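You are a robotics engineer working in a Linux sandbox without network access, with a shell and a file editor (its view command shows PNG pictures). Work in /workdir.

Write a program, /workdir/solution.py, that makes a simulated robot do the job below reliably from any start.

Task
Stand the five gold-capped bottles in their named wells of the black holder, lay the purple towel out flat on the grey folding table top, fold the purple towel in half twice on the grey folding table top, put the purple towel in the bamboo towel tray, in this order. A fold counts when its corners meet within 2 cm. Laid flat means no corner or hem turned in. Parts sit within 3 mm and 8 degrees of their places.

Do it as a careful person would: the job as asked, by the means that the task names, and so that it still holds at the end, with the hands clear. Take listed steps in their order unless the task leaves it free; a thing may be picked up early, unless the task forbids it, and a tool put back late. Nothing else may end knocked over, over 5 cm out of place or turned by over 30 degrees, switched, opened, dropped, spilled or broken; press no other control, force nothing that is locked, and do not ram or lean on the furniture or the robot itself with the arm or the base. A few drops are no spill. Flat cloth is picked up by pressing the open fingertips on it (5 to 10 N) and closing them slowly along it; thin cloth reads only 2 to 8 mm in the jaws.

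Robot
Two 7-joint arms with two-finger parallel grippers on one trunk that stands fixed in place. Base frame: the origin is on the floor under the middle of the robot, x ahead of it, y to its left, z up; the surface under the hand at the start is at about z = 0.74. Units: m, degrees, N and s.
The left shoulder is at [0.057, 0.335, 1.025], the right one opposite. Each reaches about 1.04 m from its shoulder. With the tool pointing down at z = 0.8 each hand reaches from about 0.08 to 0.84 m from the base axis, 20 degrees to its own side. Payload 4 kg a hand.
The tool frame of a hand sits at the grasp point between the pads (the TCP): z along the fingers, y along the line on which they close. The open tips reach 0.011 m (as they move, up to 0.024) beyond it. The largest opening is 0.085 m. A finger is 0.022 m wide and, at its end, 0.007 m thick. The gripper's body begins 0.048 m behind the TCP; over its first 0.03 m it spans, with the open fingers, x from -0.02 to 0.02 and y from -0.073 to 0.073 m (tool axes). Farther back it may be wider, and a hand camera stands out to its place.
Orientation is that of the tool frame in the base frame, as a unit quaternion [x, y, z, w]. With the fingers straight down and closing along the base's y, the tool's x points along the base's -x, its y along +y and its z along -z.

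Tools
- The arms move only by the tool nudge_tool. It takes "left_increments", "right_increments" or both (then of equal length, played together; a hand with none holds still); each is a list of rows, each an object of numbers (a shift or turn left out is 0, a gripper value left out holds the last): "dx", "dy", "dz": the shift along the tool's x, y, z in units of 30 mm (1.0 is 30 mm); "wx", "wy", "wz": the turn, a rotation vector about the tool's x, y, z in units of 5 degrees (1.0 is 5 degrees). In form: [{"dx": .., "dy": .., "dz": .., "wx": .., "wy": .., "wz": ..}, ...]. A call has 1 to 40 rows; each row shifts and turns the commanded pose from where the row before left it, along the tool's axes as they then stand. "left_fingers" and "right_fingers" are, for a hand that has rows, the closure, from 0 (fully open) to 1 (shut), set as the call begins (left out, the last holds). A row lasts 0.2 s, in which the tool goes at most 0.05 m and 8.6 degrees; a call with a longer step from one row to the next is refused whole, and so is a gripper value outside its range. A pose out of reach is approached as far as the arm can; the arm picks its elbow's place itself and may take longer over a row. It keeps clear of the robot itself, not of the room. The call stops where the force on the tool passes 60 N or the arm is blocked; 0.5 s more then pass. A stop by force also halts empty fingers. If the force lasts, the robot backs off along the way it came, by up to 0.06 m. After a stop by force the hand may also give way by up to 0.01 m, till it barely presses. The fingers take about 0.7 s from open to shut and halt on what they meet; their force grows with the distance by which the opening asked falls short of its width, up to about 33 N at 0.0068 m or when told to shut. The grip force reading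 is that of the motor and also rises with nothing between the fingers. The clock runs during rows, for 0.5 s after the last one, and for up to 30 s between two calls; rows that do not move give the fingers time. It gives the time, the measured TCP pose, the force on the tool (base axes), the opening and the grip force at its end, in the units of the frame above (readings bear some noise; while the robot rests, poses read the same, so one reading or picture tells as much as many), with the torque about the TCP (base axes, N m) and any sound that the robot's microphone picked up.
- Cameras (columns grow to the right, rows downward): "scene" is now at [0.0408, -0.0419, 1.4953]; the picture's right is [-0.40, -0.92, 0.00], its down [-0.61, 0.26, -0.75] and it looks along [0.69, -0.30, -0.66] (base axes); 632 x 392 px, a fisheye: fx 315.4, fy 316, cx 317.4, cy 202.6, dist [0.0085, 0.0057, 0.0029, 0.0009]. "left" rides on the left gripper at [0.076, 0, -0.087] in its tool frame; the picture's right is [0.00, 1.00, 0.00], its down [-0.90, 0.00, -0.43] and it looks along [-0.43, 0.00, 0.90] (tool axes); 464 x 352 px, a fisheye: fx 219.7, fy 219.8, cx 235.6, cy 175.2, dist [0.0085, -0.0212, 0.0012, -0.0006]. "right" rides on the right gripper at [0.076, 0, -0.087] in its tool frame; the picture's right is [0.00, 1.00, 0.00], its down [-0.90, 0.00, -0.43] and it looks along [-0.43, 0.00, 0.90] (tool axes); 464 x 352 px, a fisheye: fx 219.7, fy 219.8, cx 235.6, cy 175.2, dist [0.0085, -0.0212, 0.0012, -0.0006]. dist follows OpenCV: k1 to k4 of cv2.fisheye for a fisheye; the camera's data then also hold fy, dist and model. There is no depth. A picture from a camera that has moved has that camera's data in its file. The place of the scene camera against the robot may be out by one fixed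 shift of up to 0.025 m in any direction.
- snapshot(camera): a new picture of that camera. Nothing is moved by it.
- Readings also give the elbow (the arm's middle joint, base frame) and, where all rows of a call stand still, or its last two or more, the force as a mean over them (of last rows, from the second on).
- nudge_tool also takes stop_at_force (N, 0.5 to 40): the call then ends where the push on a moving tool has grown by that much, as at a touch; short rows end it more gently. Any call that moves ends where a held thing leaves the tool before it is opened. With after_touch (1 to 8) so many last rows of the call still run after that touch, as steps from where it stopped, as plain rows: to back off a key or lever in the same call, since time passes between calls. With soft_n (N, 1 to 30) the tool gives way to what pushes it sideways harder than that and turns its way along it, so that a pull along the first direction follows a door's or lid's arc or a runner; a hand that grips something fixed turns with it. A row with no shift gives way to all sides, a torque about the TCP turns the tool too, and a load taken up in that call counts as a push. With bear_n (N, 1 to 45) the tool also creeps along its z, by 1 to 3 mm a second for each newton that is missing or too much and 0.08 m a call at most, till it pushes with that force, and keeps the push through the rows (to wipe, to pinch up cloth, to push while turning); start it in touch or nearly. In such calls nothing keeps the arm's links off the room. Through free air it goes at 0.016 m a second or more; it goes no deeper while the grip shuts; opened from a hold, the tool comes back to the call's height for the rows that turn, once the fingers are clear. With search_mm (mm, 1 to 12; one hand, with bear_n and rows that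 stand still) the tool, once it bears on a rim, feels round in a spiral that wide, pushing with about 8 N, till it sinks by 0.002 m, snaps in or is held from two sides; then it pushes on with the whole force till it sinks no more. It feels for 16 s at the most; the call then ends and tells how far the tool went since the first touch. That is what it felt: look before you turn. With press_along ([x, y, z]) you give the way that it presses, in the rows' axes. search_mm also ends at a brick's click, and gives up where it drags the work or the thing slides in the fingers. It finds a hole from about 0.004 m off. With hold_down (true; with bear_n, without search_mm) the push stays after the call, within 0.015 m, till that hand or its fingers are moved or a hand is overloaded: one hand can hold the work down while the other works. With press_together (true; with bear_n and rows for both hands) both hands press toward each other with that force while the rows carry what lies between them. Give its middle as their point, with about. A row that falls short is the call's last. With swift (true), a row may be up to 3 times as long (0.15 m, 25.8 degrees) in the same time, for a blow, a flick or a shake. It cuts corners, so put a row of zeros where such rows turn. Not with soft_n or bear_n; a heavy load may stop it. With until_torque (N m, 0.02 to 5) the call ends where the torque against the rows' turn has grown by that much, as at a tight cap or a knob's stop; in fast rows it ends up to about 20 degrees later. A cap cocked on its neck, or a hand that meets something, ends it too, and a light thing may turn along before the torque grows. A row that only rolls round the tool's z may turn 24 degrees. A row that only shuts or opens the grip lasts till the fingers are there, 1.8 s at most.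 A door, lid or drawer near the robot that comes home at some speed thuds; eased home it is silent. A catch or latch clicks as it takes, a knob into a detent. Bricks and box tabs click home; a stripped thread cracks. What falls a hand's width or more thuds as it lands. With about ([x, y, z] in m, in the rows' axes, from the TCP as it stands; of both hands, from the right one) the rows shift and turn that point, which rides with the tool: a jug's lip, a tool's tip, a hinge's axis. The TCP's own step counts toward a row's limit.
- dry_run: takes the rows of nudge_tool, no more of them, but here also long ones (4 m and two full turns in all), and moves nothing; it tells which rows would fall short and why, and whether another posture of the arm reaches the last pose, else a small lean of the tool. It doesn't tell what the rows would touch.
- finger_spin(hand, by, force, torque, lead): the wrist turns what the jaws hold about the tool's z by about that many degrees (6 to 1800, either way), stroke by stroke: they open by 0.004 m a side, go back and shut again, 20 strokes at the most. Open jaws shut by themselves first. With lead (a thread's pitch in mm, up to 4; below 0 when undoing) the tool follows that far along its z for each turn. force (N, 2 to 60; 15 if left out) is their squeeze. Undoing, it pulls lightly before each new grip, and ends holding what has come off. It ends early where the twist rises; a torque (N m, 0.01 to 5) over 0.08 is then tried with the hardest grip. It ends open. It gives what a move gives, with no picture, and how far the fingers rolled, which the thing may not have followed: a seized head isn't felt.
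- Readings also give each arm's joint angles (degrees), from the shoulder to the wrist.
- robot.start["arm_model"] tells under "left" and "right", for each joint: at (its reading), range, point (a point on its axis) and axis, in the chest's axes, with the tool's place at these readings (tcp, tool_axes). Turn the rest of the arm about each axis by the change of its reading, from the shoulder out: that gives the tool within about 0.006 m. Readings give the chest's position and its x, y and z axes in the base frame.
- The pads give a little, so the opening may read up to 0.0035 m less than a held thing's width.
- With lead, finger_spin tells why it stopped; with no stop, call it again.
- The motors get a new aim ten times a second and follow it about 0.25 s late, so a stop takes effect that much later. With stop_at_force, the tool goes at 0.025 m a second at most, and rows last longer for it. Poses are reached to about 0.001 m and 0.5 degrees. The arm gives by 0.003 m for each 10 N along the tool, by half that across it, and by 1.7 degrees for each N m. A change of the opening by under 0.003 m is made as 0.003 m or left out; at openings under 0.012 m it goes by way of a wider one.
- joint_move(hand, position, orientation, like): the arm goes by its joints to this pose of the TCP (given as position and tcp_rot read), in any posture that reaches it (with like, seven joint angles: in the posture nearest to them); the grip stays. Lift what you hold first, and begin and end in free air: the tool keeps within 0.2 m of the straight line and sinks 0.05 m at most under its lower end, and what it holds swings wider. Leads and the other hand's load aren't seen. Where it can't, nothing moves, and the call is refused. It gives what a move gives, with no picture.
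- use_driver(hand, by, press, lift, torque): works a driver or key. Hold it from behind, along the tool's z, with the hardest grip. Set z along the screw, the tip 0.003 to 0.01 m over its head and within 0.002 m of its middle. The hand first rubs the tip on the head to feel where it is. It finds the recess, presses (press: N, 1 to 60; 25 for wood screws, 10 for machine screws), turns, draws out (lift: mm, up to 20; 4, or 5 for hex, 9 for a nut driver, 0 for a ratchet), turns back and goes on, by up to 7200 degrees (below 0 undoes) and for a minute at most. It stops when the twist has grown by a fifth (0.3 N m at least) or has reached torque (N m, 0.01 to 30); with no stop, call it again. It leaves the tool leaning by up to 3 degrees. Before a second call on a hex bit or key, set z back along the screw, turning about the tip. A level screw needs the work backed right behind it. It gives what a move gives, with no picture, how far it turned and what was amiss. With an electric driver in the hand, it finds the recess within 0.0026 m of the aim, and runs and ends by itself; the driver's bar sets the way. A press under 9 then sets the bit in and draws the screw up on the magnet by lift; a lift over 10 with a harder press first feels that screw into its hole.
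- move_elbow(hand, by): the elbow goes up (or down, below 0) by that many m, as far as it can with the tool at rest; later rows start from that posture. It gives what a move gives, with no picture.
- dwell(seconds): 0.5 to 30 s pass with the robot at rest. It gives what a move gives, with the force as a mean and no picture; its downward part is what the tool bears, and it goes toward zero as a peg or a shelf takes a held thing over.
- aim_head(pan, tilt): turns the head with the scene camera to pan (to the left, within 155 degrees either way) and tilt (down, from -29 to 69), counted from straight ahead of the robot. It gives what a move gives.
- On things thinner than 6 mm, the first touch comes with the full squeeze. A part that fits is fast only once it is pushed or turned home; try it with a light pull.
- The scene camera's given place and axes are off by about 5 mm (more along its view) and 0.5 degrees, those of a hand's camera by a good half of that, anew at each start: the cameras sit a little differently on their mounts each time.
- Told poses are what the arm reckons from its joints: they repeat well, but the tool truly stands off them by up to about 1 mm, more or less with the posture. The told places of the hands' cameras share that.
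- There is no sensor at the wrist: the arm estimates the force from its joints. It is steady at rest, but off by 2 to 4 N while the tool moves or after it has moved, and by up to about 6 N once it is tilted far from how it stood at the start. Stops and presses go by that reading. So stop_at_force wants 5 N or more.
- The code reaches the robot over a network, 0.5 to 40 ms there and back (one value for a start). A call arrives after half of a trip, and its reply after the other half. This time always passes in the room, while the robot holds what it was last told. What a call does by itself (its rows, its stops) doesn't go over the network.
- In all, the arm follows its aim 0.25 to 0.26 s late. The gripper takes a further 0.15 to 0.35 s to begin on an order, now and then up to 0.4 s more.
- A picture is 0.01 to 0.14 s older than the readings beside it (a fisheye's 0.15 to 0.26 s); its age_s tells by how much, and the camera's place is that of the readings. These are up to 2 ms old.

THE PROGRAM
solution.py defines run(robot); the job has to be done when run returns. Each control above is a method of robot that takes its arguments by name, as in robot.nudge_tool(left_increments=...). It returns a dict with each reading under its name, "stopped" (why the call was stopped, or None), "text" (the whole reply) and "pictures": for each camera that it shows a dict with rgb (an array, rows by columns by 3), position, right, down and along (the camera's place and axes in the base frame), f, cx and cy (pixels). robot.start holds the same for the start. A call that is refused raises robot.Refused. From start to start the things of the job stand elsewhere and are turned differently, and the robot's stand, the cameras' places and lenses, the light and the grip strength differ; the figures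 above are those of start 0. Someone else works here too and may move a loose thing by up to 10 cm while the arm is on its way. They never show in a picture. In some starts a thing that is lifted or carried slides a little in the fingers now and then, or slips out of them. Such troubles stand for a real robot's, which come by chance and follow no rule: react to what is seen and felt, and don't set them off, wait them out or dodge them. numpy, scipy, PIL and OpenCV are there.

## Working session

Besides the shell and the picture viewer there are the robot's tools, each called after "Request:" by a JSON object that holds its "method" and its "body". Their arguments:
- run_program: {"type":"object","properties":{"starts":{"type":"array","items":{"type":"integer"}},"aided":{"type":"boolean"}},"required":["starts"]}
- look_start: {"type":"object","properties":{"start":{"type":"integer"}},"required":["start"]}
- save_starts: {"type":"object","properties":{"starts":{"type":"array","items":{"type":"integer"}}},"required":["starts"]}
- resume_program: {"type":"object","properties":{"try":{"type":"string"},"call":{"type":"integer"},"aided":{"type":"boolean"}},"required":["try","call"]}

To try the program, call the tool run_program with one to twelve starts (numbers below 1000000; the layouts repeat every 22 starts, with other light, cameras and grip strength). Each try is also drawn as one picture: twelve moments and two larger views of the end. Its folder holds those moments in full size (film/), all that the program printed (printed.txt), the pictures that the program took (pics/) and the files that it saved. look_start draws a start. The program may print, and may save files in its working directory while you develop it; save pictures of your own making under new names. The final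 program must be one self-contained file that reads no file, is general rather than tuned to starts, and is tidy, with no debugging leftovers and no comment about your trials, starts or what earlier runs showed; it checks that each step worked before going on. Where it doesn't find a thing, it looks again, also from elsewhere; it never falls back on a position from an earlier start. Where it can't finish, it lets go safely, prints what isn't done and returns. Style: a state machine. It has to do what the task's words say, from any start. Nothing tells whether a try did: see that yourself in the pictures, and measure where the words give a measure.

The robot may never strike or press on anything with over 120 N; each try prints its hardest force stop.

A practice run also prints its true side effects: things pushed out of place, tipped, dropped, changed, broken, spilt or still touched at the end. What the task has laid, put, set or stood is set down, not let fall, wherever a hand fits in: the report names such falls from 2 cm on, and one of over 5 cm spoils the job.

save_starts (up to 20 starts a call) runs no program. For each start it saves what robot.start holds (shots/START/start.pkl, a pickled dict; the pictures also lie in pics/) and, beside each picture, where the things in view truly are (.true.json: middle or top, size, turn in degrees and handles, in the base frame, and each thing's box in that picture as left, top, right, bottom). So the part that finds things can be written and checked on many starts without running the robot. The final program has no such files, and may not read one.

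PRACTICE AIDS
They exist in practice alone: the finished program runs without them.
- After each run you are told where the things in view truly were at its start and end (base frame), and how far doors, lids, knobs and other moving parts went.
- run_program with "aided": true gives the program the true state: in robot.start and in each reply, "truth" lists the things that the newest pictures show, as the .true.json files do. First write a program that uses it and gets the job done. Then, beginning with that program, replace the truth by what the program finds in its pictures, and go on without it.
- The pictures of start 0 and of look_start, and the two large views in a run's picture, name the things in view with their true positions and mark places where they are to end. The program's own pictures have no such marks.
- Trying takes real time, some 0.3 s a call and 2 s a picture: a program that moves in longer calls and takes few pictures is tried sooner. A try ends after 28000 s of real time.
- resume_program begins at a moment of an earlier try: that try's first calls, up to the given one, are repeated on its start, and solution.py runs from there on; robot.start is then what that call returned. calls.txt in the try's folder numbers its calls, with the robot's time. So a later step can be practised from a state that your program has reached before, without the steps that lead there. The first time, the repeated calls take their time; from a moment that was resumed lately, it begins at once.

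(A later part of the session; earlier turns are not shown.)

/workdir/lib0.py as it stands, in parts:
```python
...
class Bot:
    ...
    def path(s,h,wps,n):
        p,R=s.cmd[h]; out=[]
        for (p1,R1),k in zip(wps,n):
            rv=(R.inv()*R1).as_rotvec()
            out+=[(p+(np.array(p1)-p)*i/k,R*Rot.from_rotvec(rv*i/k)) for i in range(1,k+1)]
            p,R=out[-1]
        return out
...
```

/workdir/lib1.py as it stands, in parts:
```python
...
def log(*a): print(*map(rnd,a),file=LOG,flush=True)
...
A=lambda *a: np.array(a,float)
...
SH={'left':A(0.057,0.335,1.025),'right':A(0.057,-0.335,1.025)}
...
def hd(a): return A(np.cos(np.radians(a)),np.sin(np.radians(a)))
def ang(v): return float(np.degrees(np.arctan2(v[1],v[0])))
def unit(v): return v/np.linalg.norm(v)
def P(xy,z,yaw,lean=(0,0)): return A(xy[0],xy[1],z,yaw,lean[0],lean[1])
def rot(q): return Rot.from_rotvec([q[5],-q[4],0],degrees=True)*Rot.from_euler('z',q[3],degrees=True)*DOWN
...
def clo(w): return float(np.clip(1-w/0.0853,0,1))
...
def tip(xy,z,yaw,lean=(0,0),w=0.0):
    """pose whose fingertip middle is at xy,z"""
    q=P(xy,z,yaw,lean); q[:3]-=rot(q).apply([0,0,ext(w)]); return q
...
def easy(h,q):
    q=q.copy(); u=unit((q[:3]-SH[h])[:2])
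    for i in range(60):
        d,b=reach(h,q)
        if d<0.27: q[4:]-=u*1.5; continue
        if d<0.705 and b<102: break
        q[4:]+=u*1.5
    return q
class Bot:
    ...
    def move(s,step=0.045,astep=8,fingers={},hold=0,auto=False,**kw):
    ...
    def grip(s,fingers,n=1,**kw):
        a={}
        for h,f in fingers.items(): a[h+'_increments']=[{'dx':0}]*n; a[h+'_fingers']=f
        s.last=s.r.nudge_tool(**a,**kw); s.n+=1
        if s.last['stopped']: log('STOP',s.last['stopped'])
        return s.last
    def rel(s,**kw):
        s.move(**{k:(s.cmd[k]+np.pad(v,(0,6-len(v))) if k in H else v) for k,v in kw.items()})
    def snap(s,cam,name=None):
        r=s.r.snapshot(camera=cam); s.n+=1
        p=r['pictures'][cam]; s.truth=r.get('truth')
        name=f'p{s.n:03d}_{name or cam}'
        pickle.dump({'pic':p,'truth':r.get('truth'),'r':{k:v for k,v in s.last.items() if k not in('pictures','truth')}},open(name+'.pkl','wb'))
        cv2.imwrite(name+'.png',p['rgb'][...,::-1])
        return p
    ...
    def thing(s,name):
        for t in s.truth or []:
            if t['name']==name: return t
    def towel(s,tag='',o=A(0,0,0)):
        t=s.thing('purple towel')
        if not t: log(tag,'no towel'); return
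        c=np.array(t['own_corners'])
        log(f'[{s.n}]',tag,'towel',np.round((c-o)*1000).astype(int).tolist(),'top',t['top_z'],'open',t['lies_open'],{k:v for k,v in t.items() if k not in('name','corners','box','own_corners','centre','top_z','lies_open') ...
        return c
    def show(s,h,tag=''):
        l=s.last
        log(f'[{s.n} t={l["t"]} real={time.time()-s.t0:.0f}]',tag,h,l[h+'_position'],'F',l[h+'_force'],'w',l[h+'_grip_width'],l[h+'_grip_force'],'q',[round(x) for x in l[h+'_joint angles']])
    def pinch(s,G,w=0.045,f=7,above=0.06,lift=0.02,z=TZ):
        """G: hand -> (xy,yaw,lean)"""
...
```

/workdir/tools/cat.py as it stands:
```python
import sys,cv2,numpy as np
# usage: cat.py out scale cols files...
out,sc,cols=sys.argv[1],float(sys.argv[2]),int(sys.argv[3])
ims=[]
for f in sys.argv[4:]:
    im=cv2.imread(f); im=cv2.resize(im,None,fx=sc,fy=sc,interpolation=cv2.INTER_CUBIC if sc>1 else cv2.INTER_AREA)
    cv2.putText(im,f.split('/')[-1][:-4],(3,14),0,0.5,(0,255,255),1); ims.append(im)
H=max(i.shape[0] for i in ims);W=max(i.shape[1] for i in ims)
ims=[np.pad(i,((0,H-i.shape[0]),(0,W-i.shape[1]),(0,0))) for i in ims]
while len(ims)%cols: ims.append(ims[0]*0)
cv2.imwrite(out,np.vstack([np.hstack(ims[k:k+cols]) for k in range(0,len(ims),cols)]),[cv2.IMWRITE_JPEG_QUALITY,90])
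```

View /workdir/v/a.jpg

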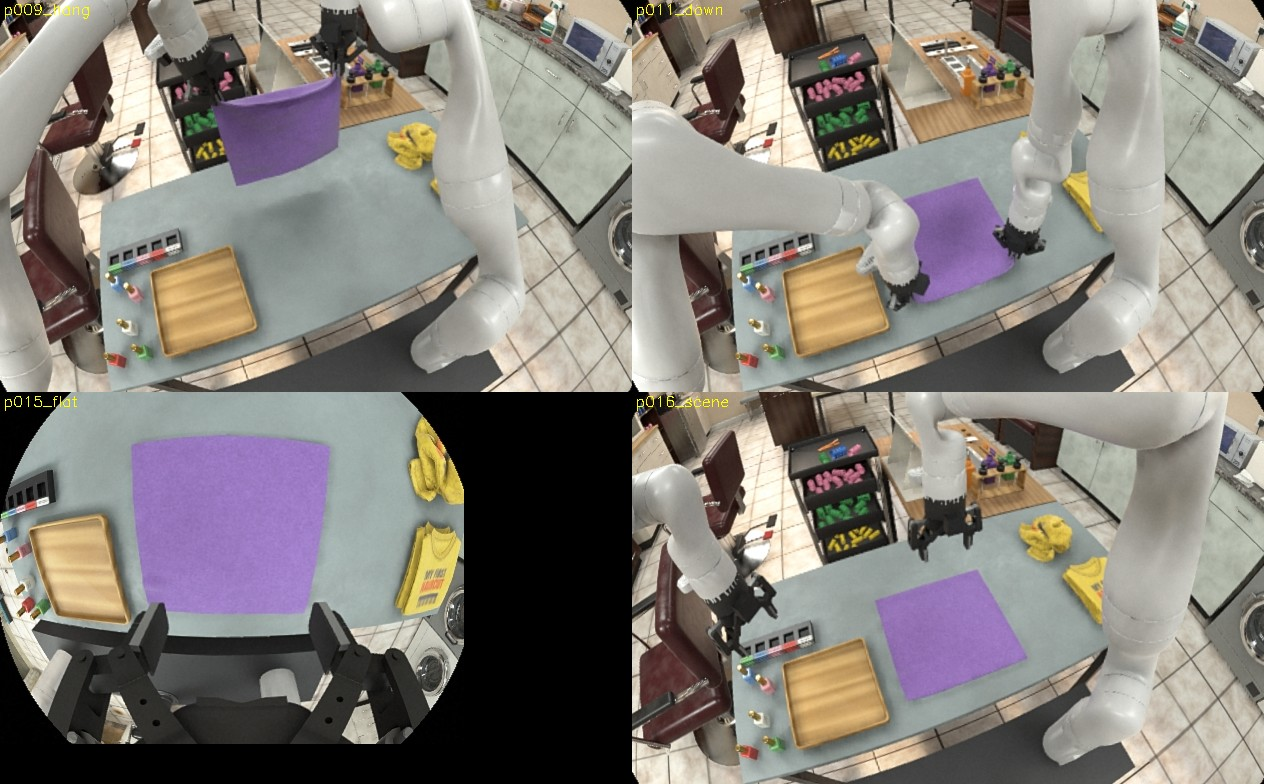

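```bash
cd /workdir && tail -2 runs/010_start1/calls.txt; cat > solution.py <<'E'
import sys
sys.path.insert(0,'/workdir')
from lib1 import *
def arc(p0,p1,hgt,z1,yaw0,yaw1,lean0,lean1,n=8):
    out=[]
    for i in range(1,n+1):
        s=(1-np.cos(np.pi*i/n))/2
        out.append(tip(p0+(p1-p0)*s,TZ+0.01+(z1-0.01)*s+hgt*np.sin(np.pi*i/n),yaw0+(yaw1-yaw0)*s,lean0+(lean1-lean0)*s))
    return out
def run(robot):
    b=Bot(robot,(225,-180))
    b.snap('scene')
    T=A(*b.thing('grey folding table top')['top']); c=b.towel('start',T)[:,:2]; t=T[:2]
    b.move(left=P(c[0],0.95,90),right=P(c[3]+A(0.08,0),0.95,-90))
    g={'left':c[0]+A(0.02,-0.018),'right':c[3]+A(0.02,0.018)}
    e={'left':c[1]+A(-0.025,-0.018),'right':c[2]+A(-0.025,0.018)}
    L={'left':A(0,0),'right':A(-8,0)}
    b.pinch({h:(g[h],SIDE[h]*90,L[h]) for h in H},w=0.055,lift=0.01)
    b.snap('left','held'); b.towel('held',T)
    b.move(**{h:arc(g[h],e[h],0.11,0.012,SIDE[h]*90,SIDE[h]*90,L[h],A(0,0)) for h in H},step=0.02,hold=2); b.show('left'); b.show('right')
    b.snap('left','down'); b.towel('down',T)
    b.grip({h:clo(0.04) for h in H}); b.rel(left=A(0.02,0,0.08),right=A(0.02,0,0.08),step=0.02)
    b.move(left=P(t+A(-0.1,0.4),1.0,90),right=easy('right',P(t+A(-0.0,0.0),0.95,-180)),fingers={h:0 for h in H})
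    b.snap('right','half'); c=b.towel('half',T)[:,:2]
    g=(c[2]+c[3])/2+A(-0.075,0.02); e=(c[0]+c[1])/2+A(-0.075,-0.025); h='right'
    b.pinch({h:(g,-180,(0,0))},w=0.055,lift=0.01)
    b.snap(h,'held'); b.towel('held',T)
    b.move(right=arc(g,e,0.11,0.02,-180,-180,A(0,0),A(0,0)),step=0.02,hold=2); b.show(h)
    b.snap(h,'down'); b.towel('down',T)
    b.grip({h:clo(0.04)}); b.rel(right=A(0,0.02,0.08),step=0.02)
    b.move(right=easy('right',P(t+A(-0.02,0.08),0.92,-180)),fingers={h:0})
    b.snap('right','quarter'); c=b.towel('quarter',T)[:,:2]
E
```

```text
27 61.5 s snapshot
28 61.5 s snapshot
```

Request:
{"method": "resume_program", "body": {"try": "runs/010_start1", "call": 28, "aided": true}}

```text
start 1: the program ran to its end; ended at 106 s after 24 calls; force stops 0; side effects: none; picture: runs/011_start1/film.png
truly, at the start (base frame, m): green cuticle gel bottle middle [0.287, 0.285, 0.777], turned -86.0 degrees; blue primer bottle middle [0.49, 0.338, 0.777], turned -85.0 degrees; pink base coat bottle middle [0.445, 0.285, 0.777], turned -168.0 degrees; red color coat bottle middle [0.286, 0.363, 0.777], turned -22.0 degrees; white top coat bottle middle [0.358, 0.314, 0.777], turned -100.0 degrees; purple towel middle [0.679, -0.047, 0.761], its own corners [[0.786, 0.02, 0.748], [0.692, -0.059, 0.742], [0.728, -0.168, 0.748], [0.552, -0.027, 0.743]], 28% lying open; grey folding table top top [0.52, -0.22, 0.74], turned -90.0 degrees; towel tray top [0.38, 0.12, 0.745], turned -90.0 degrees; black bottle holder middle [0.57, 0.252, 0.751], turned -90.0 degrees; bamboo towel tray middle [0.38, 0.12, 0.751], turned -90.0 degrees
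truly, at the end (base frame, m): green cuticle gel bottle middle [0.287, 0.285, 0.777], turned -86.0 degrees; blue primer bottle middle [0.49, 0.338, 0.777], turned -85.0 degrees; pink base coat bottle middle [0.445, 0.285, 0.777], turned -168.0 degrees; red color coat bottle middle [0.286, 0.363, 0.777], turned -22.0 degrees; white top coat bottle middle [0.358, 0.314, 0.777], turned -100.0 degrees; purple towel middle [0.526, -0.15, 0.756], its own corners [[0.573, -0.041, 0.752], [0.591, -0.065, 0.743], [0.641, -0.231, 0.743], [0.491, -0.082, 0.758]], 31% lying open; grey folding table top top [0.52, -0.22, 0.74], turned -90.0 degrees; towel tray top [0.38, 0.12, 0.745], turned -90.0 degrees; bamboo towel tray middle [0.38, 0.12, 0.751], turned -90.0 degrees; black bottle holder middle [0.57, 0.252, 0.751], turned -90.0 degrees
```

```bash
cd /workdir; d=$(ls -d runs/* | tail -1); echo $d; cat $d/log.txt | cut -c1-250; python3 tools/cat.py v/a.jpg 1.0 3 $(ls $d/p*.png | tail -6)
```

```text
runs/011_start1
[1] start towel [[-222, 171, 3], [88, 165, 3], [81, -153, 3], [-235, -141, 3]] top 0.749 open 1.0 
STOP stopped in row 3 (right hand): the held thing left the tool; the commanded pose is now the measured one []
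[6] pinch {'left': 0.0115, 'right': 0.0}
[7] held towel [[-203, 172, 12], [69, 157, 3], [53, -162, 3], [-263, -136, 3]] top 0.767 open 0.98 
[8 t=78.6 real=72]  left [0.583, -0.0735, 0.7765] F [1.0, 0.2, 1.3] w 0.0115 23.8 q [26, 67, -35, 51, 35, 70, 36]
[8 t=78.6 real=72]  right [0.5758, -0.355, 0.7752] F [0.0, -0.3, 1.7] w 0.0 20.6 q [6, 47, 14, 91, -15, 44, 105]
[9] down towel [[61, 165, 14], [70, 157, 3], [48, -162, 3], [-179, 6, 3]] top 0.769 open 0.57 
[13] half towel [[82, 172, 30], [70, 157, 3], [48, -162, 3], [-179, 6, 3]] top 0.773 open 0.58 
[17] pinch {'right': 0.0049}
[18] held towel [[53, 179, 16], [70, 157, 3], [45, -162, 3], [-181, -24, 3]] top 0.77 open 0.56 
[19 t=101.2 real=152]  right [0.5223, -0.082, 0.7846] F [-1.4, -0.9, 6.6] w 0.0053 3.7 q [48, 50, 34, 90, -34, 51, -2]
[20] down towel [[53, 181, 14], [71, 157, 3], [116, -3, 3], [-30, 145, 16]] top 0.791 open 0.31 
[24] quarter towel [[53, 179, 12], [71, 155, 3], [121, -11, 3], [-29, 138, 18]] top 0.8 open 0.31 
```

View /workdir/v/a.jpg

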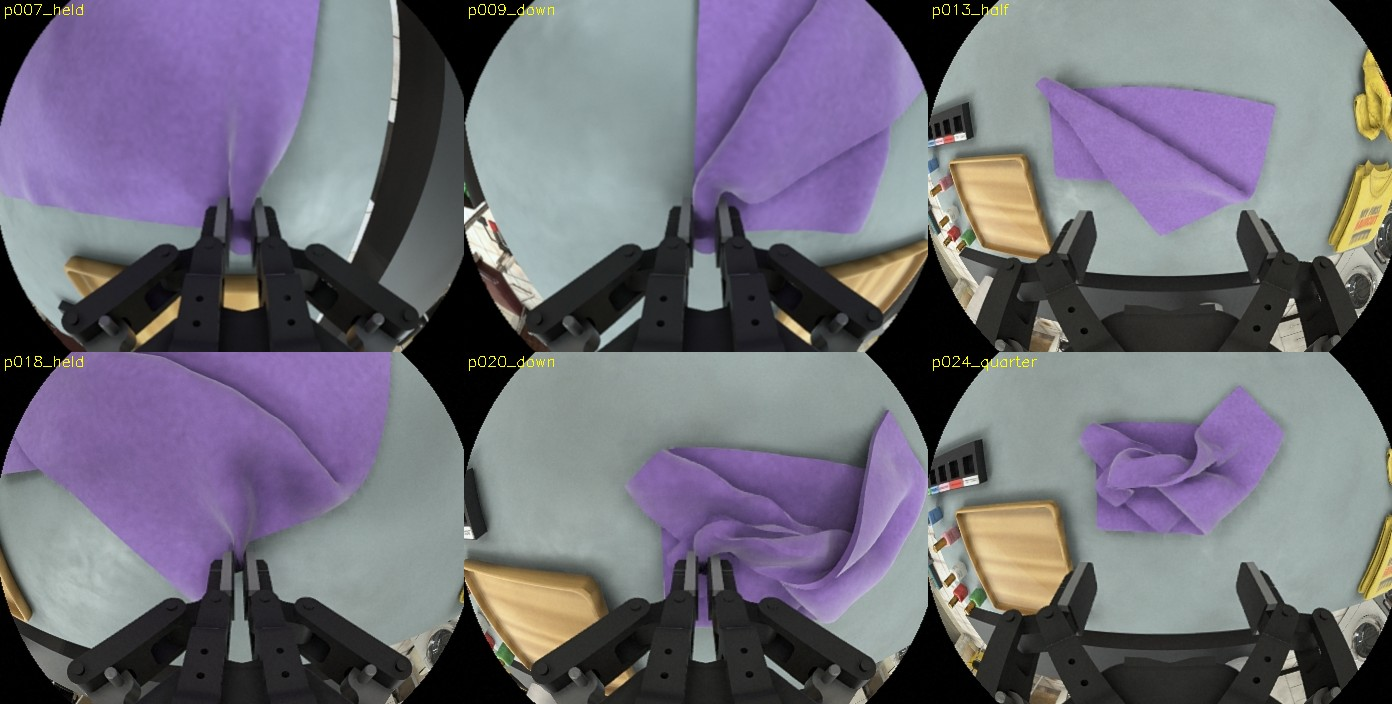

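```bash
cd /workdir && python3 - <<'E'
s=open('lib1.py').read()
s=s.replace("for t in s.truth or []:","for t in s.last.get('truth') or s.truth or []:")
s=s.replace("p=r['pictures'][cam]; s.truth=r.get('truth')","p=r['pictures'][cam]; s.truth=s.last['truth']=r.get('truth')")
open('lib1.py','w').write(s)
E
cat > solution.py <<'E'
import sys
sys.path.insert(0,'/workdir')
from lib1 import *
def run(robot):
    b=Bot(robot,(225,-180))
    b.snap('scene')
    T=A(*b.thing('grey folding table top')['top']); t=T[:2]
    C=lambda: np.array(b.thing('purple towel')['own_corners'])
    c=C()[:,:2]
    b.move(left=P(c[0],0.85,45),right=P(c[2],0.85,-135))
    V=[(0.045,0.017,4,0,7),(0.045,0.017,4,0,7),(0.04,0.012,5,0,7),(0.035,0.011,6,0,7),(0.04,0.012,5,20,7),(0.04,0.012,5,20,7),(0.03,0.009,6,0,7),(0.045,0.017,0,0,7),(0.04,0.012,5,0,4),(0.04,0.012,5,30,7)]
    for n,(w,ins,tilt,side,f) in enumerate(V):
        h,i=(('left',0),('right',2))[n%2]
        c0=C(); d=unit((c0.mean(0)-c0[i])[:2]); a=ang(d)
        yaw=b.cmd[h][3]; yaw+=((a+90-yaw+90)%180-90)
        p=hd(a+90); p*=np.sign(p@(c0[i]-SH[h])[:2])
        b.pinch({h:(c0[i,:2]+d*ins,yaw,d*tilt+p*side)},w=w,f=f,lift=0.03,above=0.03)
        c1=C(); q=b.cmd[h]; tp=q[:3]+rot(q).apply([0,0,0.024])
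        b.snap(h,f'h{n}')
        b.rel(**{h:-Z*0.022},step=0.01); b.grip({h:clo(0.05)}); b.rel(**{h:Z*0.04},step=0.02,hold=2)
        c2=C()
        mm=lambda v: np.round(np.array(v)*1000).astype(int).tolist()
        log('   ',(w,ins,tilt,side,f),'opp shift',mm([(c1-c0)[(i+2)%4,:2]@d]),'corner-tip',mm([(c1[i]-tp)[:2]@d,(c1[i]-tp)[2]]),'after: corner-tip',mm([(c2[i]-tp)[:2]@d,c2[i,2]-TZ]),'diag',mm([np.linalg.norm(c2[i]-c2[(i+2)%4])]))
E
```

```text
(no output)
```

Request:
{"method": "resume_program", "body": {"try": "runs/010_start1", "call": 28, "aided": true}}

```text
start 1: the program ran to its end; ended at 177 s after 82 calls; force stops 0; side effects: none; picture: runs/012_start1/film.png
truly, at the start (base frame, m): green cuticle gel bottle middle [0.287, 0.285, 0.777], turned -86.0 degrees; blue primer bottle middle [0.49, 0.338, 0.777], turned -85.0 degrees; pink base coat bottle middle [0.445, 0.285, 0.777], turned -168.0 degrees; red color coat bottle middle [0.286, 0.363, 0.777], turned -22.0 degrees; white top coat bottle middle [0.358, 0.314, 0.777], turned -100.0 degrees; purple towel middle [0.679, -0.047, 0.761], its own corners [[0.786, 0.02, 0.748], [0.692, -0.059, 0.742], [0.728, -0.168, 0.748], [0.552, -0.027, 0.743]], 28% lying open; grey folding table top top [0.52, -0.22, 0.74], turned -90.0 degrees; towel tray top [0.38, 0.12, 0.745], turned -90.0 degrees; black bottle holder middle [0.57, 0.252, 0.751], turned -90.0 degrees; bamboo towel tray middle [0.38, 0.12, 0.751], turned -90.0 degrees
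truly, at the end (base frame, m): green cuticle gel bottle middle [0.287, 0.285, 0.777], turned -86.0 degrees; blue primer bottle middle [0.49, 0.338, 0.777], turned -85.0 degrees; pink base coat bottle middle [0.445, 0.285, 0.777], turned -168.0 degrees; red color coat bottle middle [0.286, 0.363, 0.777], turned -22.0 degrees; white top coat bottle middle [0.358, 0.314, 0.777], turned -100.0 degrees; purple towel middle [0.452, -0.212, 0.743], its own corners [[0.291, -0.058, 0.749], [0.599, -0.054, 0.743], [0.614, -0.364, 0.743], [0.304, -0.368, 0.743]], 98% lying open; grey folding table top top [0.52, -0.22, 0.74], turned -90.0 degrees; towel tray top [0.38, 0.12, 0.745], turned -90.0 degrees; bamboo towel tray middle [0.38, 0.12, 0.751], turned -90.0 degrees; small yellow t-shirt middle [0.642, -0.662, 0.77], its own corners (two of the hem, then the upper outer ends) [[0.607, -0.678, 0.748], [0.634, -0.68, 0.741], [0.699, -0.748, 0.741], [0.613, -0.562, 0.741]], the middle of its top edge [0.684, -0.637, 0.741], 21% lying open; folded yellow t-shirt middle [0.39, -0.691, 0.75], turned -91.0 degrees; folded yellow t-shirt middle [0.38, -0.695, 0.771], turned -89.0 degrees; black bottle holder middle [0.57, 0.252, 0.751], turned -90.0 degrees; black bottle pump middle [0.952, -0.571, 0.816], turned 0.0 degrees
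```

```bash
cd /workdir; d=$(ls -d runs/* | tail -1); echo $d; cat $d/log.txt | cut -c1-250; python3 - $d <<'E'
import sys,glob,cv2,numpy as np
ims=[cv2.resize(cv2.imread(f)[140:290,160:310],None,fx=2,fy=2,interpolation=cv2.INTER_CUBIC) for f in sorted(glob.glob(sys.argv[1]+'/p*_h?.png'))]
cv2.imwrite('v/a.jpg',np.vstack([np.hstack(ims[:5]),np.hstack(ims[5:])]))
E
```

```text
runs/012_start1
[6] pinch {'left': 0.0035}
    (0.045, 0.017, 4, 0, 7) opp shift [-16] corner-tip [-1, 4] after: corner-tip [-37, 3] diag [448]
[14] pinch {'right': 0.0028}
    (0.045, 0.017, 4, 0, 7) opp shift [-15] corner-tip [-1, 2] after: corner-tip [-30, 5] diag [446]
[22] pinch {'left': 0.0035}
    (0.04, 0.012, 5, 0, 7) opp shift [-16] corner-tip [0, 1] after: corner-tip [-28, 3] diag [445]
[30] pinch {'right': 0.0028}
    (0.035, 0.011, 6, 0, 7) opp shift [-13] corner-tip [-1, 5] after: corner-tip [-25, 7] diag [446]
  off left 0.0085 [0.3025, -0.0488, 0.8028, 44.4543, -10.7745, -17.5759] [0.3009, -0.0508, 0.7947, 44.5765, -10.8902, -17.7886] [9.3, 52.8, -54.8, 111.1, 41.8, 31.8, 51.9]
[38] pinch {'left': 0.0032}
    (0.04, 0.012, 5, 20, 7) opp shift [-15] corner-tip [-1, -2] after: corner-tip [-26, 3] diag [444]
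[46] pinch {'right': 0.0028}
    (0.04, 0.012, 5, 20, 7) opp shift [-10] corner-tip [-1, 3] after: corner-tip [-23, 9] diag [444]
[54] pinch {'left': 0.0024}
    (0.03, 0.009, 6, 0, 7) opp shift [-6] corner-tip [-1, 3] after: corner-tip [-14, 14] diag [442]
[62] pinch {'right': 0.0035}
    (0.045, 0.017, 0, 0, 7) opp shift [-19] corner-tip [0, 11] after: corner-tip [-37, 4] diag [443]
[70] pinch {'left': 0.0028}
    (0.04, 0.012, 5, 0, 4) opp shift [-15] corner-tip [-1, 15] after: corner-tip [-30, 8] diag [446]
[78] pinch {'right': 0.0032}
    (0.04, 0.012, 5, 30, 7) opp shift [-15] corner-tip [-1, -2] after: corner-tip [-26, 3] diag [445]
```

View /workdir/v/a.jpg

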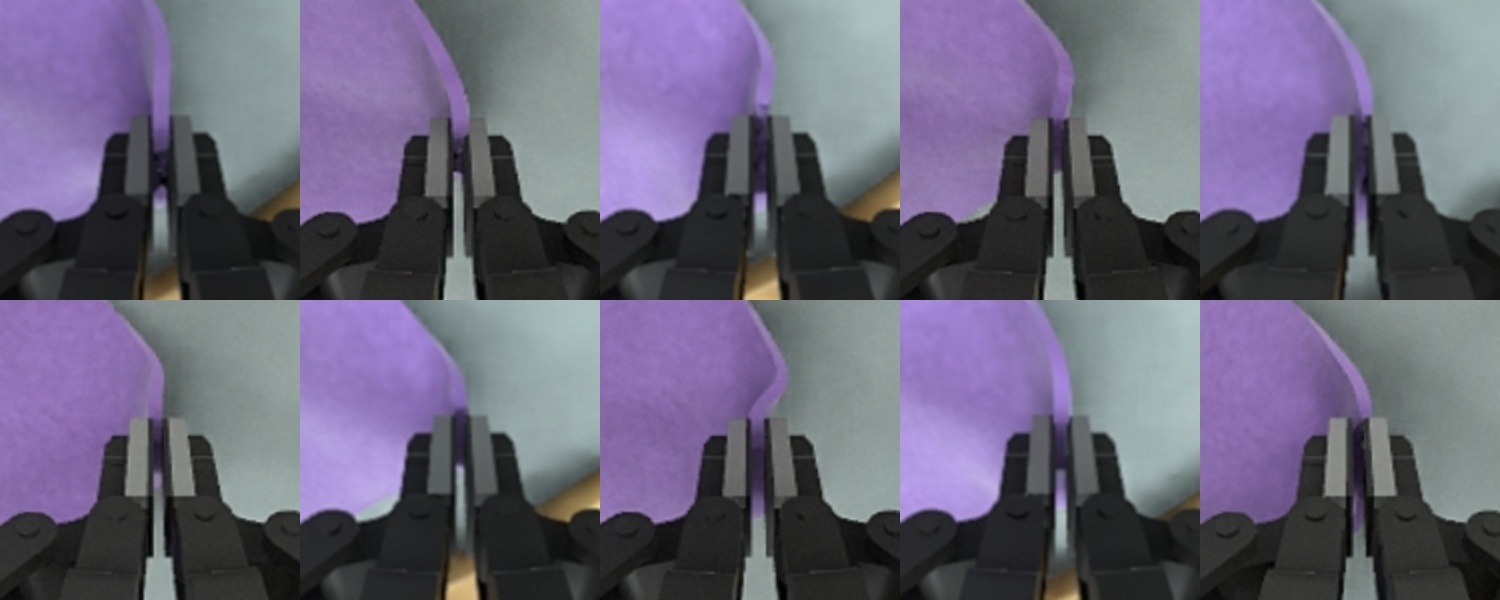

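```bash
cd /workdir && cat >> lib1.py <<'E'
def arc(p0,p1,hgt,z1,yaw0,yaw1,lean0,lean1,n=8,z0=0.01):
    out=[]
    for i in range(1,n+1):
        s=(1-np.cos(np.pi*i/n))/2
        out.append(tip(p0+(p1-p0)*s,TZ+z0+(z1-z0)*s+hgt*np.sin(np.pi*i/n),yaw0+(yaw1-yaw0)*s,lean0+(lean1-lean0)*s))
    return out
def tipof(q): return q[:3]+rot(q).apply([0,0,0.024])
def near_yaw(a,ref): return ref+((a+90-ref+90)%180-90)
mm=lambda v: np.round(np.array(v)*1000).astype(int).tolist()
E
cat > solution.py <<'E'
import sys
sys.path.insert(0,'/workdir')
from lib1 import *
def run(robot):
    b=Bot(robot,(225,-180))
    b.snap('scene')
    T=A(*b.thing('grey folding table top')['top']); t=T[:2]
    C=lambda: np.array(b.thing('purple towel')['own_corners'])[:,:2]
    c=C()
    b.move(left=P(c[0],0.9,45),right=P(c[3]+A(0.08,0),0.9,-45))
    d={'left':hd(-45),'right':hd(45)}; I={'left':0,'right':3}; J={'left':1,'right':2}
    L={'left':d['left']*4,'right':d['right']*4+hd(135)*18}
    b.pinch({h:(c[I[h]]+d[h]*0.017,SIDE[h]*45,L[h]) for h in H},w=0.045,lift=0.01)
    b.towel('held',T); c=C()
    g={h:tipof(b.cmd[h])[:2] for h in H}
    e={h:c[J[h]]+d[h]*A(-1,1)*0.03 for h in H}
    b.move(**{h:arc(g[h],e[h],0.11,0.012,SIDE[h]*45,SIDE[h]*135,L[h],A(-15,0)) for h in H},step=0.02,hold=2); b.show('left'); b.show('right')
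    b.snap('left','down'); b.snap('right','down'); b.towel('down',T)
    b.grip({h:clo(0.05) for h in H}); b.towel('open',T)
    b.rel(left=A(0.02,0.01,0.05),right=A(0.02,-0.01,0.05),step=0.02)
    b.move(left=P(t+A(-0.1,0.4),1.0,90),right=easy('right',P(t+A(-0.05,0.0),0.95,-180)),fingers={h:0 for h in H})
    b.snap('right','half'); c=b.towel('half',T)[:,:2]
E
```

```text
(no output)
```

Request:
{"method": "resume_program", "body": {"try": "runs/010_start1", "call": 28, "aided": true}}

```text
start 1: the program ran to its end; ended at 86 s after 13 calls; force stops 0; side effects: none; picture: runs/013_start1/film.png
truly, at the start (base frame, m): green cuticle gel bottle middle [0.287, 0.285, 0.777], turned -86.0 degrees; blue primer bottle middle [0.49, 0.338, 0.777], turned -85.0 degrees; pink base coat bottle middle [0.445, 0.285, 0.777], turned -168.0 degrees; red color coat bottle middle [0.286, 0.363, 0.777], turned -22.0 degrees; white top coat bottle middle [0.358, 0.314, 0.777], turned -100.0 degrees; purple towel middle [0.679, -0.047, 0.761], its own corners [[0.786, 0.02, 0.748], [0.692, -0.059, 0.742], [0.728, -0.168, 0.748], [0.552, -0.027, 0.743]], 28% lying open; grey folding table top top [0.52, -0.22, 0.74], turned -90.0 degrees; towel tray top [0.38, 0.12, 0.745], turned -90.0 degrees; black bottle holder middle [0.57, 0.252, 0.751], turned -90.0 degrees; bamboo towel tray middle [0.38, 0.12, 0.751], turned -90.0 degrees
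truly, at the end (base frame, m): green cuticle gel bottle middle [0.287, 0.285, 0.777], turned -86.0 degrees; blue primer bottle middle [0.49, 0.338, 0.777], turned -85.0 degrees; pink base coat bottle middle [0.445, 0.285, 0.777], turned -168.0 degrees; red color coat bottle middle [0.286, 0.363, 0.777], turned -22.0 degrees; white top coat bottle middle [0.358, 0.314, 0.777], turned -100.0 degrees; purple towel middle [0.53, -0.212, 0.746], its own corners [[0.623, -0.067, 0.752], [0.592, -0.063, 0.743], [0.575, -0.37, 0.743], [0.608, -0.37, 0.752]], 55% lying open; grey folding table top top [0.52, -0.22, 0.74], turned -90.0 degrees; towel tray top [0.38, 0.12, 0.745], turned -90.0 degrees; bamboo towel tray middle [0.38, 0.12, 0.751], turned -90.0 degrees; black bottle holder middle [0.57, 0.252, 0.751], turned -90.0 degrees
```

```bash
cd /workdir; d=$(ls -d runs/* | tail -1); echo $d; cat $d/log.txt | cut -c1-250; tail -1 $d/calls.txt; python3 tools/cat.py v/a.jpg 1.3 3 $(ls $d/p*.png | tail -3)
```

```text
runs/013_start1
  off left 0.0084 [0.3089, -0.0599, 0.7795, 45.0, 2.8284, -2.8284] [0.3093, -0.0626, 0.7716, 45.0721, 2.8079, -3.1782] [31.9, 48.6, -40.7, 105.8, 50.4, 40.7, 33.4]
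  off right 0.0081 [0.3007, -0.3548, 0.7818, -45.0, -9.8995, 15.5563] [0.299, -0.3517, 0.7746, -44.8108, -9.8364, 16.0093] [-30.6, 35.2, -13.7, 131.8, -8.7, 28.5, 161.7]
[6] pinch {'left': 0.0038, 'right': 0.0046}
[6] held towel [[-210, 156, 10], [77, 163, 3], [65, -156, 3], [-225, -127, 10]] top 0.763 open 0.99 
[7 t=79.2 real=71]  left [0.5809, -0.0776, 0.7762] F [-0.6, -3.0, 3.0] w 0.0032 25.6 q [31, 81, -27, 14, 18, 98, 7]
[7 t=79.2 real=71]  right [0.5703, -0.3544, 0.776] F [-0.1, 2.2, 2.8] w 0.0038 25.4 q [4, 55, 12, 73, -9, 68, 54]
[9] down towel [[57, 141, 15], [76, 162, 4], [57, -153, 3], [43, -134, 11]] top 0.767 open 0.46 
[10] open towel [[63, 133, 41], [71, 154, 3], [54, -147, 3], [50, -130, 39]] top 0.781 open 0.46 
STOP None ['left hand out of reach, approached as far as the arm can: row 2 (row 2: joint 4 at its end (1 is at the shoulder); short by 0.007 m and 0.0 degrees)']
[13] half towel [[103, 153, 12], [72, 157, 3], [55, -150, 3], [88, -150, 12]] top 0.76 open 0.55 
41 85.5 s snapshot
```

View /workdir/v/a.jpg

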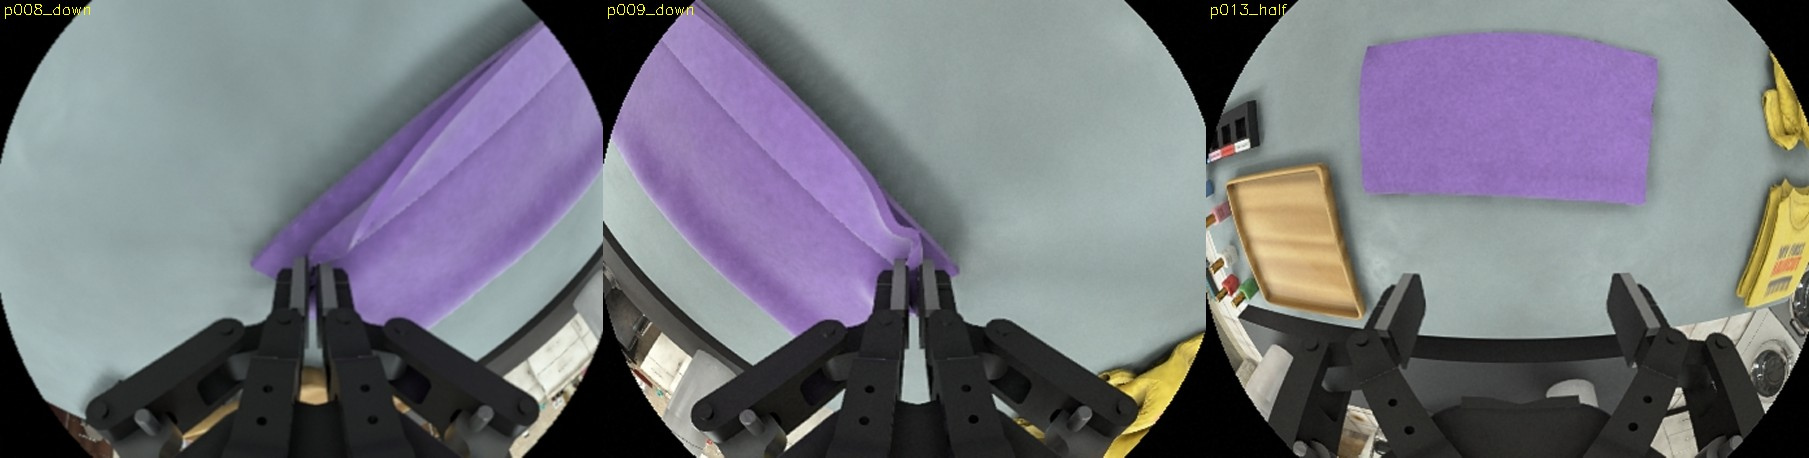

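```bash
cd /workdir && cat > solution.py <<'E'
import sys
sys.path.insert(0,'/workdir')
from lib1 import *
def run(robot):
    b=Bot(robot,(90,-180))
    b.snap('scene')
    T=A(*b.thing('grey folding table top')['top']); t=T[:2]
    C=lambda: np.array(b.thing('purple towel')['own_corners'])[:,:2]
    c=C(); h='right'
    d=unit(c[1]-c[2]); n=A(d[1],-d[0]); yaw=near_yaw(ang(d),-180)
    b.pinch({h:(c[2]-n*0.06+d*0.022,yaw,d*8)},w=0.055,lift=0.01)
    b.towel('held',T); c=C(); b.snap(h,'held')
    g=tipof(b.cmd[h])[:2]; e=c[1]-n*0.06-d*0.05
    W=arc(g,e,0.11,0.03,yaw,yaw,d*8,-d*20)
    b.move(right=W[:4],step=0.02); b.snap('scene','top'); b.towel('top',T)
    b.move(right=W[4:],step=0.02,hold=2); b.show(h)
    b.snap(h,'down'); b.towel('down',T)
    b.grip({h:clo(0.05)}); b.towel('open',T); b.snap(h,'open')
    b.rel(right=A(*d*0.03,0.05),step=0.02)
    b.move(right=easy('right',P(t+A(-0.08,0.08),0.9,-180)),fingers={h:0})
    b.snap('right','quarter'); c=b.towel('quarter',T)[:,:2]
E
```

```text
(no output)
```

Request:
{"method": "resume_program", "body": {"try": "runs/013_start1", "call": 41, "aided": true}}

```text
start 1: the program ran to its end; ended at 104 s after 15 calls; force stops 0; side effects: none; picture: runs/014_start1/film.png
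truly, at the start (base frame, m): green cuticle gel bottle middle [0.287, 0.285, 0.777], turned -86.0 degrees; blue primer bottle middle [0.49, 0.338, 0.777], turned -85.0 degrees; pink base coat bottle middle [0.445, 0.285, 0.777], turned -168.0 degrees; red color coat bottle middle [0.286, 0.363, 0.777], turned -22.0 degrees; white top coat bottle middle [0.358, 0.314, 0.777], turned -100.0 degrees; purple towel middle [0.679, -0.047, 0.761], its own corners [[0.786, 0.02, 0.748], [0.692, -0.059, 0.742], [0.728, -0.168, 0.748], [0.552, -0.027, 0.743]], 28% lying open; grey folding table top top [0.52, -0.22, 0.74], turned -90.0 degrees; towel tray top [0.38, 0.12, 0.745], turned -90.0 degrees; black bottle holder middle [0.57, 0.252, 0.751], turned -90.0 degrees; bamboo towel tray middle [0.38, 0.12, 0.751], turned -90.0 degrees
truly, at the end (base frame, m): green cuticle gel bottle middle [0.287, 0.285, 0.777], turned -86.0 degrees; blue primer bottle middle [0.49, 0.338, 0.777], turned -85.0 degrees; pink base coat bottle middle [0.445, 0.285, 0.777], turned -168.0 degrees; red color coat bottle middle [0.286, 0.363, 0.777], turned -22.0 degrees; white top coat bottle middle [0.358, 0.314, 0.777], turned -100.0 degrees; purple towel middle [0.536, -0.144, 0.755], its own corners [[0.626, -0.08, 0.75], [0.595, -0.077, 0.743], [0.591, -0.159, 0.765], [0.631, -0.139, 0.79]], 27% lying open; grey folding table top top [0.52, -0.22, 0.74], turned -90.0 degrees; towel tray top [0.38, 0.12, 0.745], turned -90.0 degrees; bamboo towel tray middle [0.38, 0.12, 0.751], turned -90.0 degrees; black bottle holder middle [0.57, 0.252, 0.751], turned -90.0 degrees
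```

```bash
cd /workdir; d=$(ls -d runs/* | tail -1); echo $d; cat $d/log.txt | cut -c1-250; tail -1 $d/calls.txt; python3 tools/cat.py v/a.jpg 1 3 $(ls $d/p*.png | tail -5)
```

```text
runs/014_start1
[5] pinch {'right': 0.008}
[5] held towel [[103, 137, 11], [73, 140, 3], [36, -164, 8], [73, -171, 6]] top 0.78 open 0.52 
[8] top towel [[104, 136, 11], [73, 139, 3], [40, -58, 134], [72, -70, 125]] top 0.897 open 0.33 
[9 t=99.8 real=56]  right [0.5319, -0.1186, 0.7922] F [-0.4, -1.1, 1.0] w 0.008 19.8 q [49, 54, 30, 79, -8, 62, -27]
[10] down towel [[106, 140, 10], [75, 143, 3], [53, 55, 42], [92, 54, 33]] top 0.8 open 0.26 
[11] open towel [[106, 140, 10], [75, 143, 3], [68, 58, 25], [110, 75, 47]] top 0.792 open 0.27 
[15] quarter towel [[106, 140, 10], [75, 143, 3], [71, 61, 25], [111, 81, 50]] top 0.793 open 0.27 
56 104.0 s snapshot
```

View /workdir/v/a.jpg

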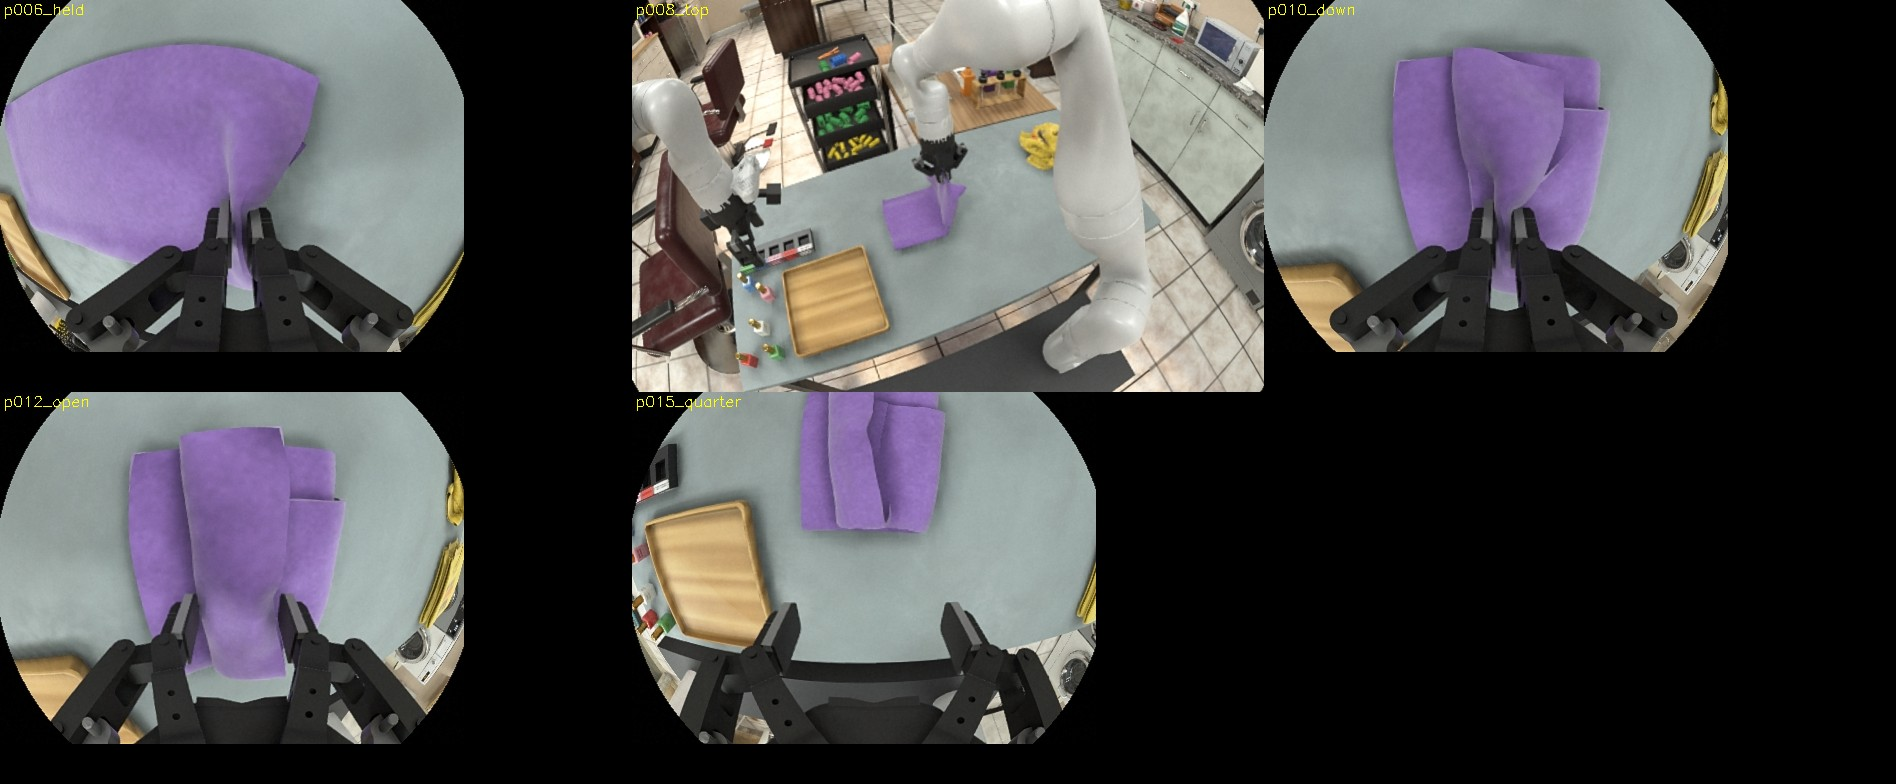

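```bash
cd /workdir && cat > solution.py <<'E'
import sys
sys.path.insert(0,'/workdir')
from lib1 import *
def run(robot):
    b=Bot(robot,(225,-180))
    b.snap('scene')
    T=A(*b.thing('grey folding table top')['top']); t=T[:2]
    C=lambda: np.array(b.thing('purple towel')['own_corners'])[:,:2]
    c=C()
    b.move(left=P(c[0],0.9,45),right=P(c[3]+A(0.08,0),0.9,-45))
    d={'left':hd(-45),'right':hd(45)}; I={'left':0,'right':3}; J={'left':1,'right':2}
    L={'left':d['left']*4,'right':d['right']*4+hd(135)*18}
    b.pinch({h:(c[I[h]]+d[h]*0.015,SIDE[h]*45,L[h]) for h in H},w=0.042,lift=0.01)
    b.towel('held',T); c=C()
    g={h:tipof(b.cmd[h])[:2] for h in H}
    e={h:c[J[h]]+A(-0.045,-SIDE[h]*0.018) for h in H}
    b.move(**{h:arc(g[h],e[h],0.11,0.02,SIDE[h]*45,SIDE[h]*135,L[h],A(0,0)) for h in H},step=0.02,hold=2); b.show('left'); b.show('right')
    b.towel('down',T)
    b.grip({h:clo(0.04) for h in H}); b.towel('open',T)
    b.rel(left=A(0.03,0.015,0.04),right=A(0.03,-0.015,0.04),step=0.015); b.towel('away',T)
    b.move(left=P(t+A(-0.1,0.4),1.0,90),right=easy('right',P(t+A(-0.05,0.0),0.95,-180)),fingers={h:0 for h in H})
    b.snap('right','half'); c=b.towel('half',T)[:,:2]
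E
```

```text
(no output)
```

Request:
{"method": "resume_program", "body": {"try": "runs/010_start1", "call": 28, "aided": true}}

```text
start 1: the program ran to its end; ended at 86 s after 11 calls; force stops 0; side effects: none; picture: runs/015_start1/film.png
truly, at the start (base frame, m): green cuticle gel bottle middle [0.287, 0.285, 0.777], turned -86.0 degrees; blue primer bottle middle [0.49, 0.338, 0.777], turned -85.0 degrees; pink base coat bottle middle [0.445, 0.285, 0.777], turned -168.0 degrees; red color coat bottle middle [0.286, 0.363, 0.777], turned -22.0 degrees; white top coat bottle middle [0.358, 0.314, 0.777], turned -100.0 degrees; purple towel middle [0.679, -0.047, 0.761], its own corners [[0.786, 0.02, 0.748], [0.692, -0.059, 0.742], [0.728, -0.168, 0.748], [0.552, -0.027, 0.743]], 28% lying open; grey folding table top top [0.52, -0.22, 0.74], turned -90.0 degrees; towel tray top [0.38, 0.12, 0.745], turned -90.0 degrees; black bottle holder middle [0.57, 0.252, 0.751], turned -90.0 degrees; bamboo towel tray middle [0.38, 0.12, 0.751], turned -90.0 degrees
truly, at the end (base frame, m): green cuticle gel bottle middle [0.287, 0.285, 0.777], turned -86.0 degrees; blue primer bottle middle [0.49, 0.338, 0.777], turned -85.0 degrees; pink base coat bottle middle [0.445, 0.285, 0.777], turned -168.0 degrees; red color coat bottle middle [0.286, 0.363, 0.777], turned -22.0 degrees; white top coat bottle middle [0.358, 0.314, 0.777], turned -100.0 degrees; purple towel middle [0.523, -0.206, 0.747], its own corners [[0.607, -0.051, 0.753], [0.596, -0.056, 0.743], [0.577, -0.374, 0.743], [0.587, -0.357, 0.76]], 51% lying open; grey folding table top top [0.52, -0.22, 0.74], turned -90.0 degrees; towel tray top [0.38, 0.12,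 0.745], turned -90.0 degrees; bamboo towel tray middle [0.38, 0.12, 0.751], turned -90.0 degrees; black bottle holder middle [0.57, 0.252, 0.751], turned -90.0 degrees
```

```bash
cd /workdir; d=$(ls -d runs/* | tail -1); echo $d; cat $d/log.txt | cut -c1-250; tail -1 $d/calls.txt; echo 0 > counter.txt
cat > solution.py <<'E'
import sys
sys.path.insert(0,'/workdir')
from lib1 import *
def run(robot):
    n0=int(open('/workdir/counter.txt').read()); open('/workdir/counter.txt','w').write(str(n0+1))
    w,ins,lean,wo,comb=[(0.04,0.015,0,0.03,(0.06,0.01)),(0.04,0.015,25,0.02,(0.06,0.03)),(0.032,0.012,0,0.025,(0.05,0.015))][n0]
    log(w,ins,lean,wo,comb)
    b=Bot(robot,(90,-180))
    b.snap('scene')
    T=A(*b.thing('grey folding table top')['top']); t=T[:2]
    C=lambda: np.array(b.thing('purple towel')['own_corners'])[:,:2]
    c=C(); h='right'
    d=unit(c[1]-c[2]); n=A(d[1],-d[0]); yaw=near_yaw(ang(d),-180)
    b.pinch({h:(c[2]-n*0.07+d*ins,yaw,d*10)},w=w,lift=0.01)
    b.towel('held',T); c=C()
    g=tipof(b.cmd[h])[:2]; e=c[1]-n*0.07-d*0.05
    W=arc(g,e,0.11,0.035,yaw,yaw,d*10,d*lean)
    b.move(right=W,step=0.02,hold=2); b.show(h)
    b.snap(h,'down'); b.towel('down',T)
    b.grip({h:clo(wo)}); b.towel('open',T); b.snap(h,'open')
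    b.rel(right=A(*d*comb[0],comb[1]),step=0.008); b.towel('comb',T)
    b.rel(right=Z*0.06)
    b.move(right=easy('right',P(t+A(-0.02,0.08),0.9,-180)),fingers={h:0})
    b.snap('right','quarter'); c=b.towel('quarter',T)[:,:2]
E
```

```text
runs/015_start1
  off left 0.0093 [0.3075, -0.0585, 0.7799, 45.0, 2.8284, -2.8284] [0.3077, -0.0616, 0.7711, 44.9224, 2.9081, -3.1363] [32.3, 48.3, -40.1, 106.3, 50.3, 40.0, 33.2]
  off right 0.0085 [0.2994, -0.3563, 0.7822, -45.0, -9.8995, 15.5563] [0.2973, -0.3528, 0.7747, -44.6592, -9.8966, 15.8822] [-30.7, 35.1, -13.5, 132.1, -8.6, 28.4, 162.0]
[6] pinch {'left': 0.0035, 'right': 0.0046}
[6] held towel [[-212, 157, 8], [79, 161, 3], [63, -158, 3], [-226, -129, 10]] top 0.763 open 1.0 
[7 t=79.8 real=74]  left [0.5536, -0.076, 0.7836] F [-0.4, -4.1, 0.3] w 0.0028 25.6 q [29, 62, -25, 58, 24, 64, -8]
[7 t=79.8 real=74]  right [0.5396, -0.361, 0.7839] F [1.0, 3.8, 3.4] w 0.0038 25.4 q [3, 42, 10, 99, -11, 40, 58]
[7] down towel [[36, 142, 21], [75, 162, 3], [56, -155, 3], [20, -139, 18]] top 0.773 open 0.47 
[8] open towel [[44, 153, 46], [76, 164, 3], [57, -154, 3], [64, -137, 21]] top 0.786 open 0.5 
[9] away towel [[87, 169, 13], [76, 164, 3], [57, -154, 3], [67, -137, 20]] top 0.763 open 0.51 
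[11] half towel [[87, 169, 13], [76, 164, 3], [57, -154, 3], [67, -137, 20]] top 0.763 open 0.51 
39 86.3 s snapshot
```

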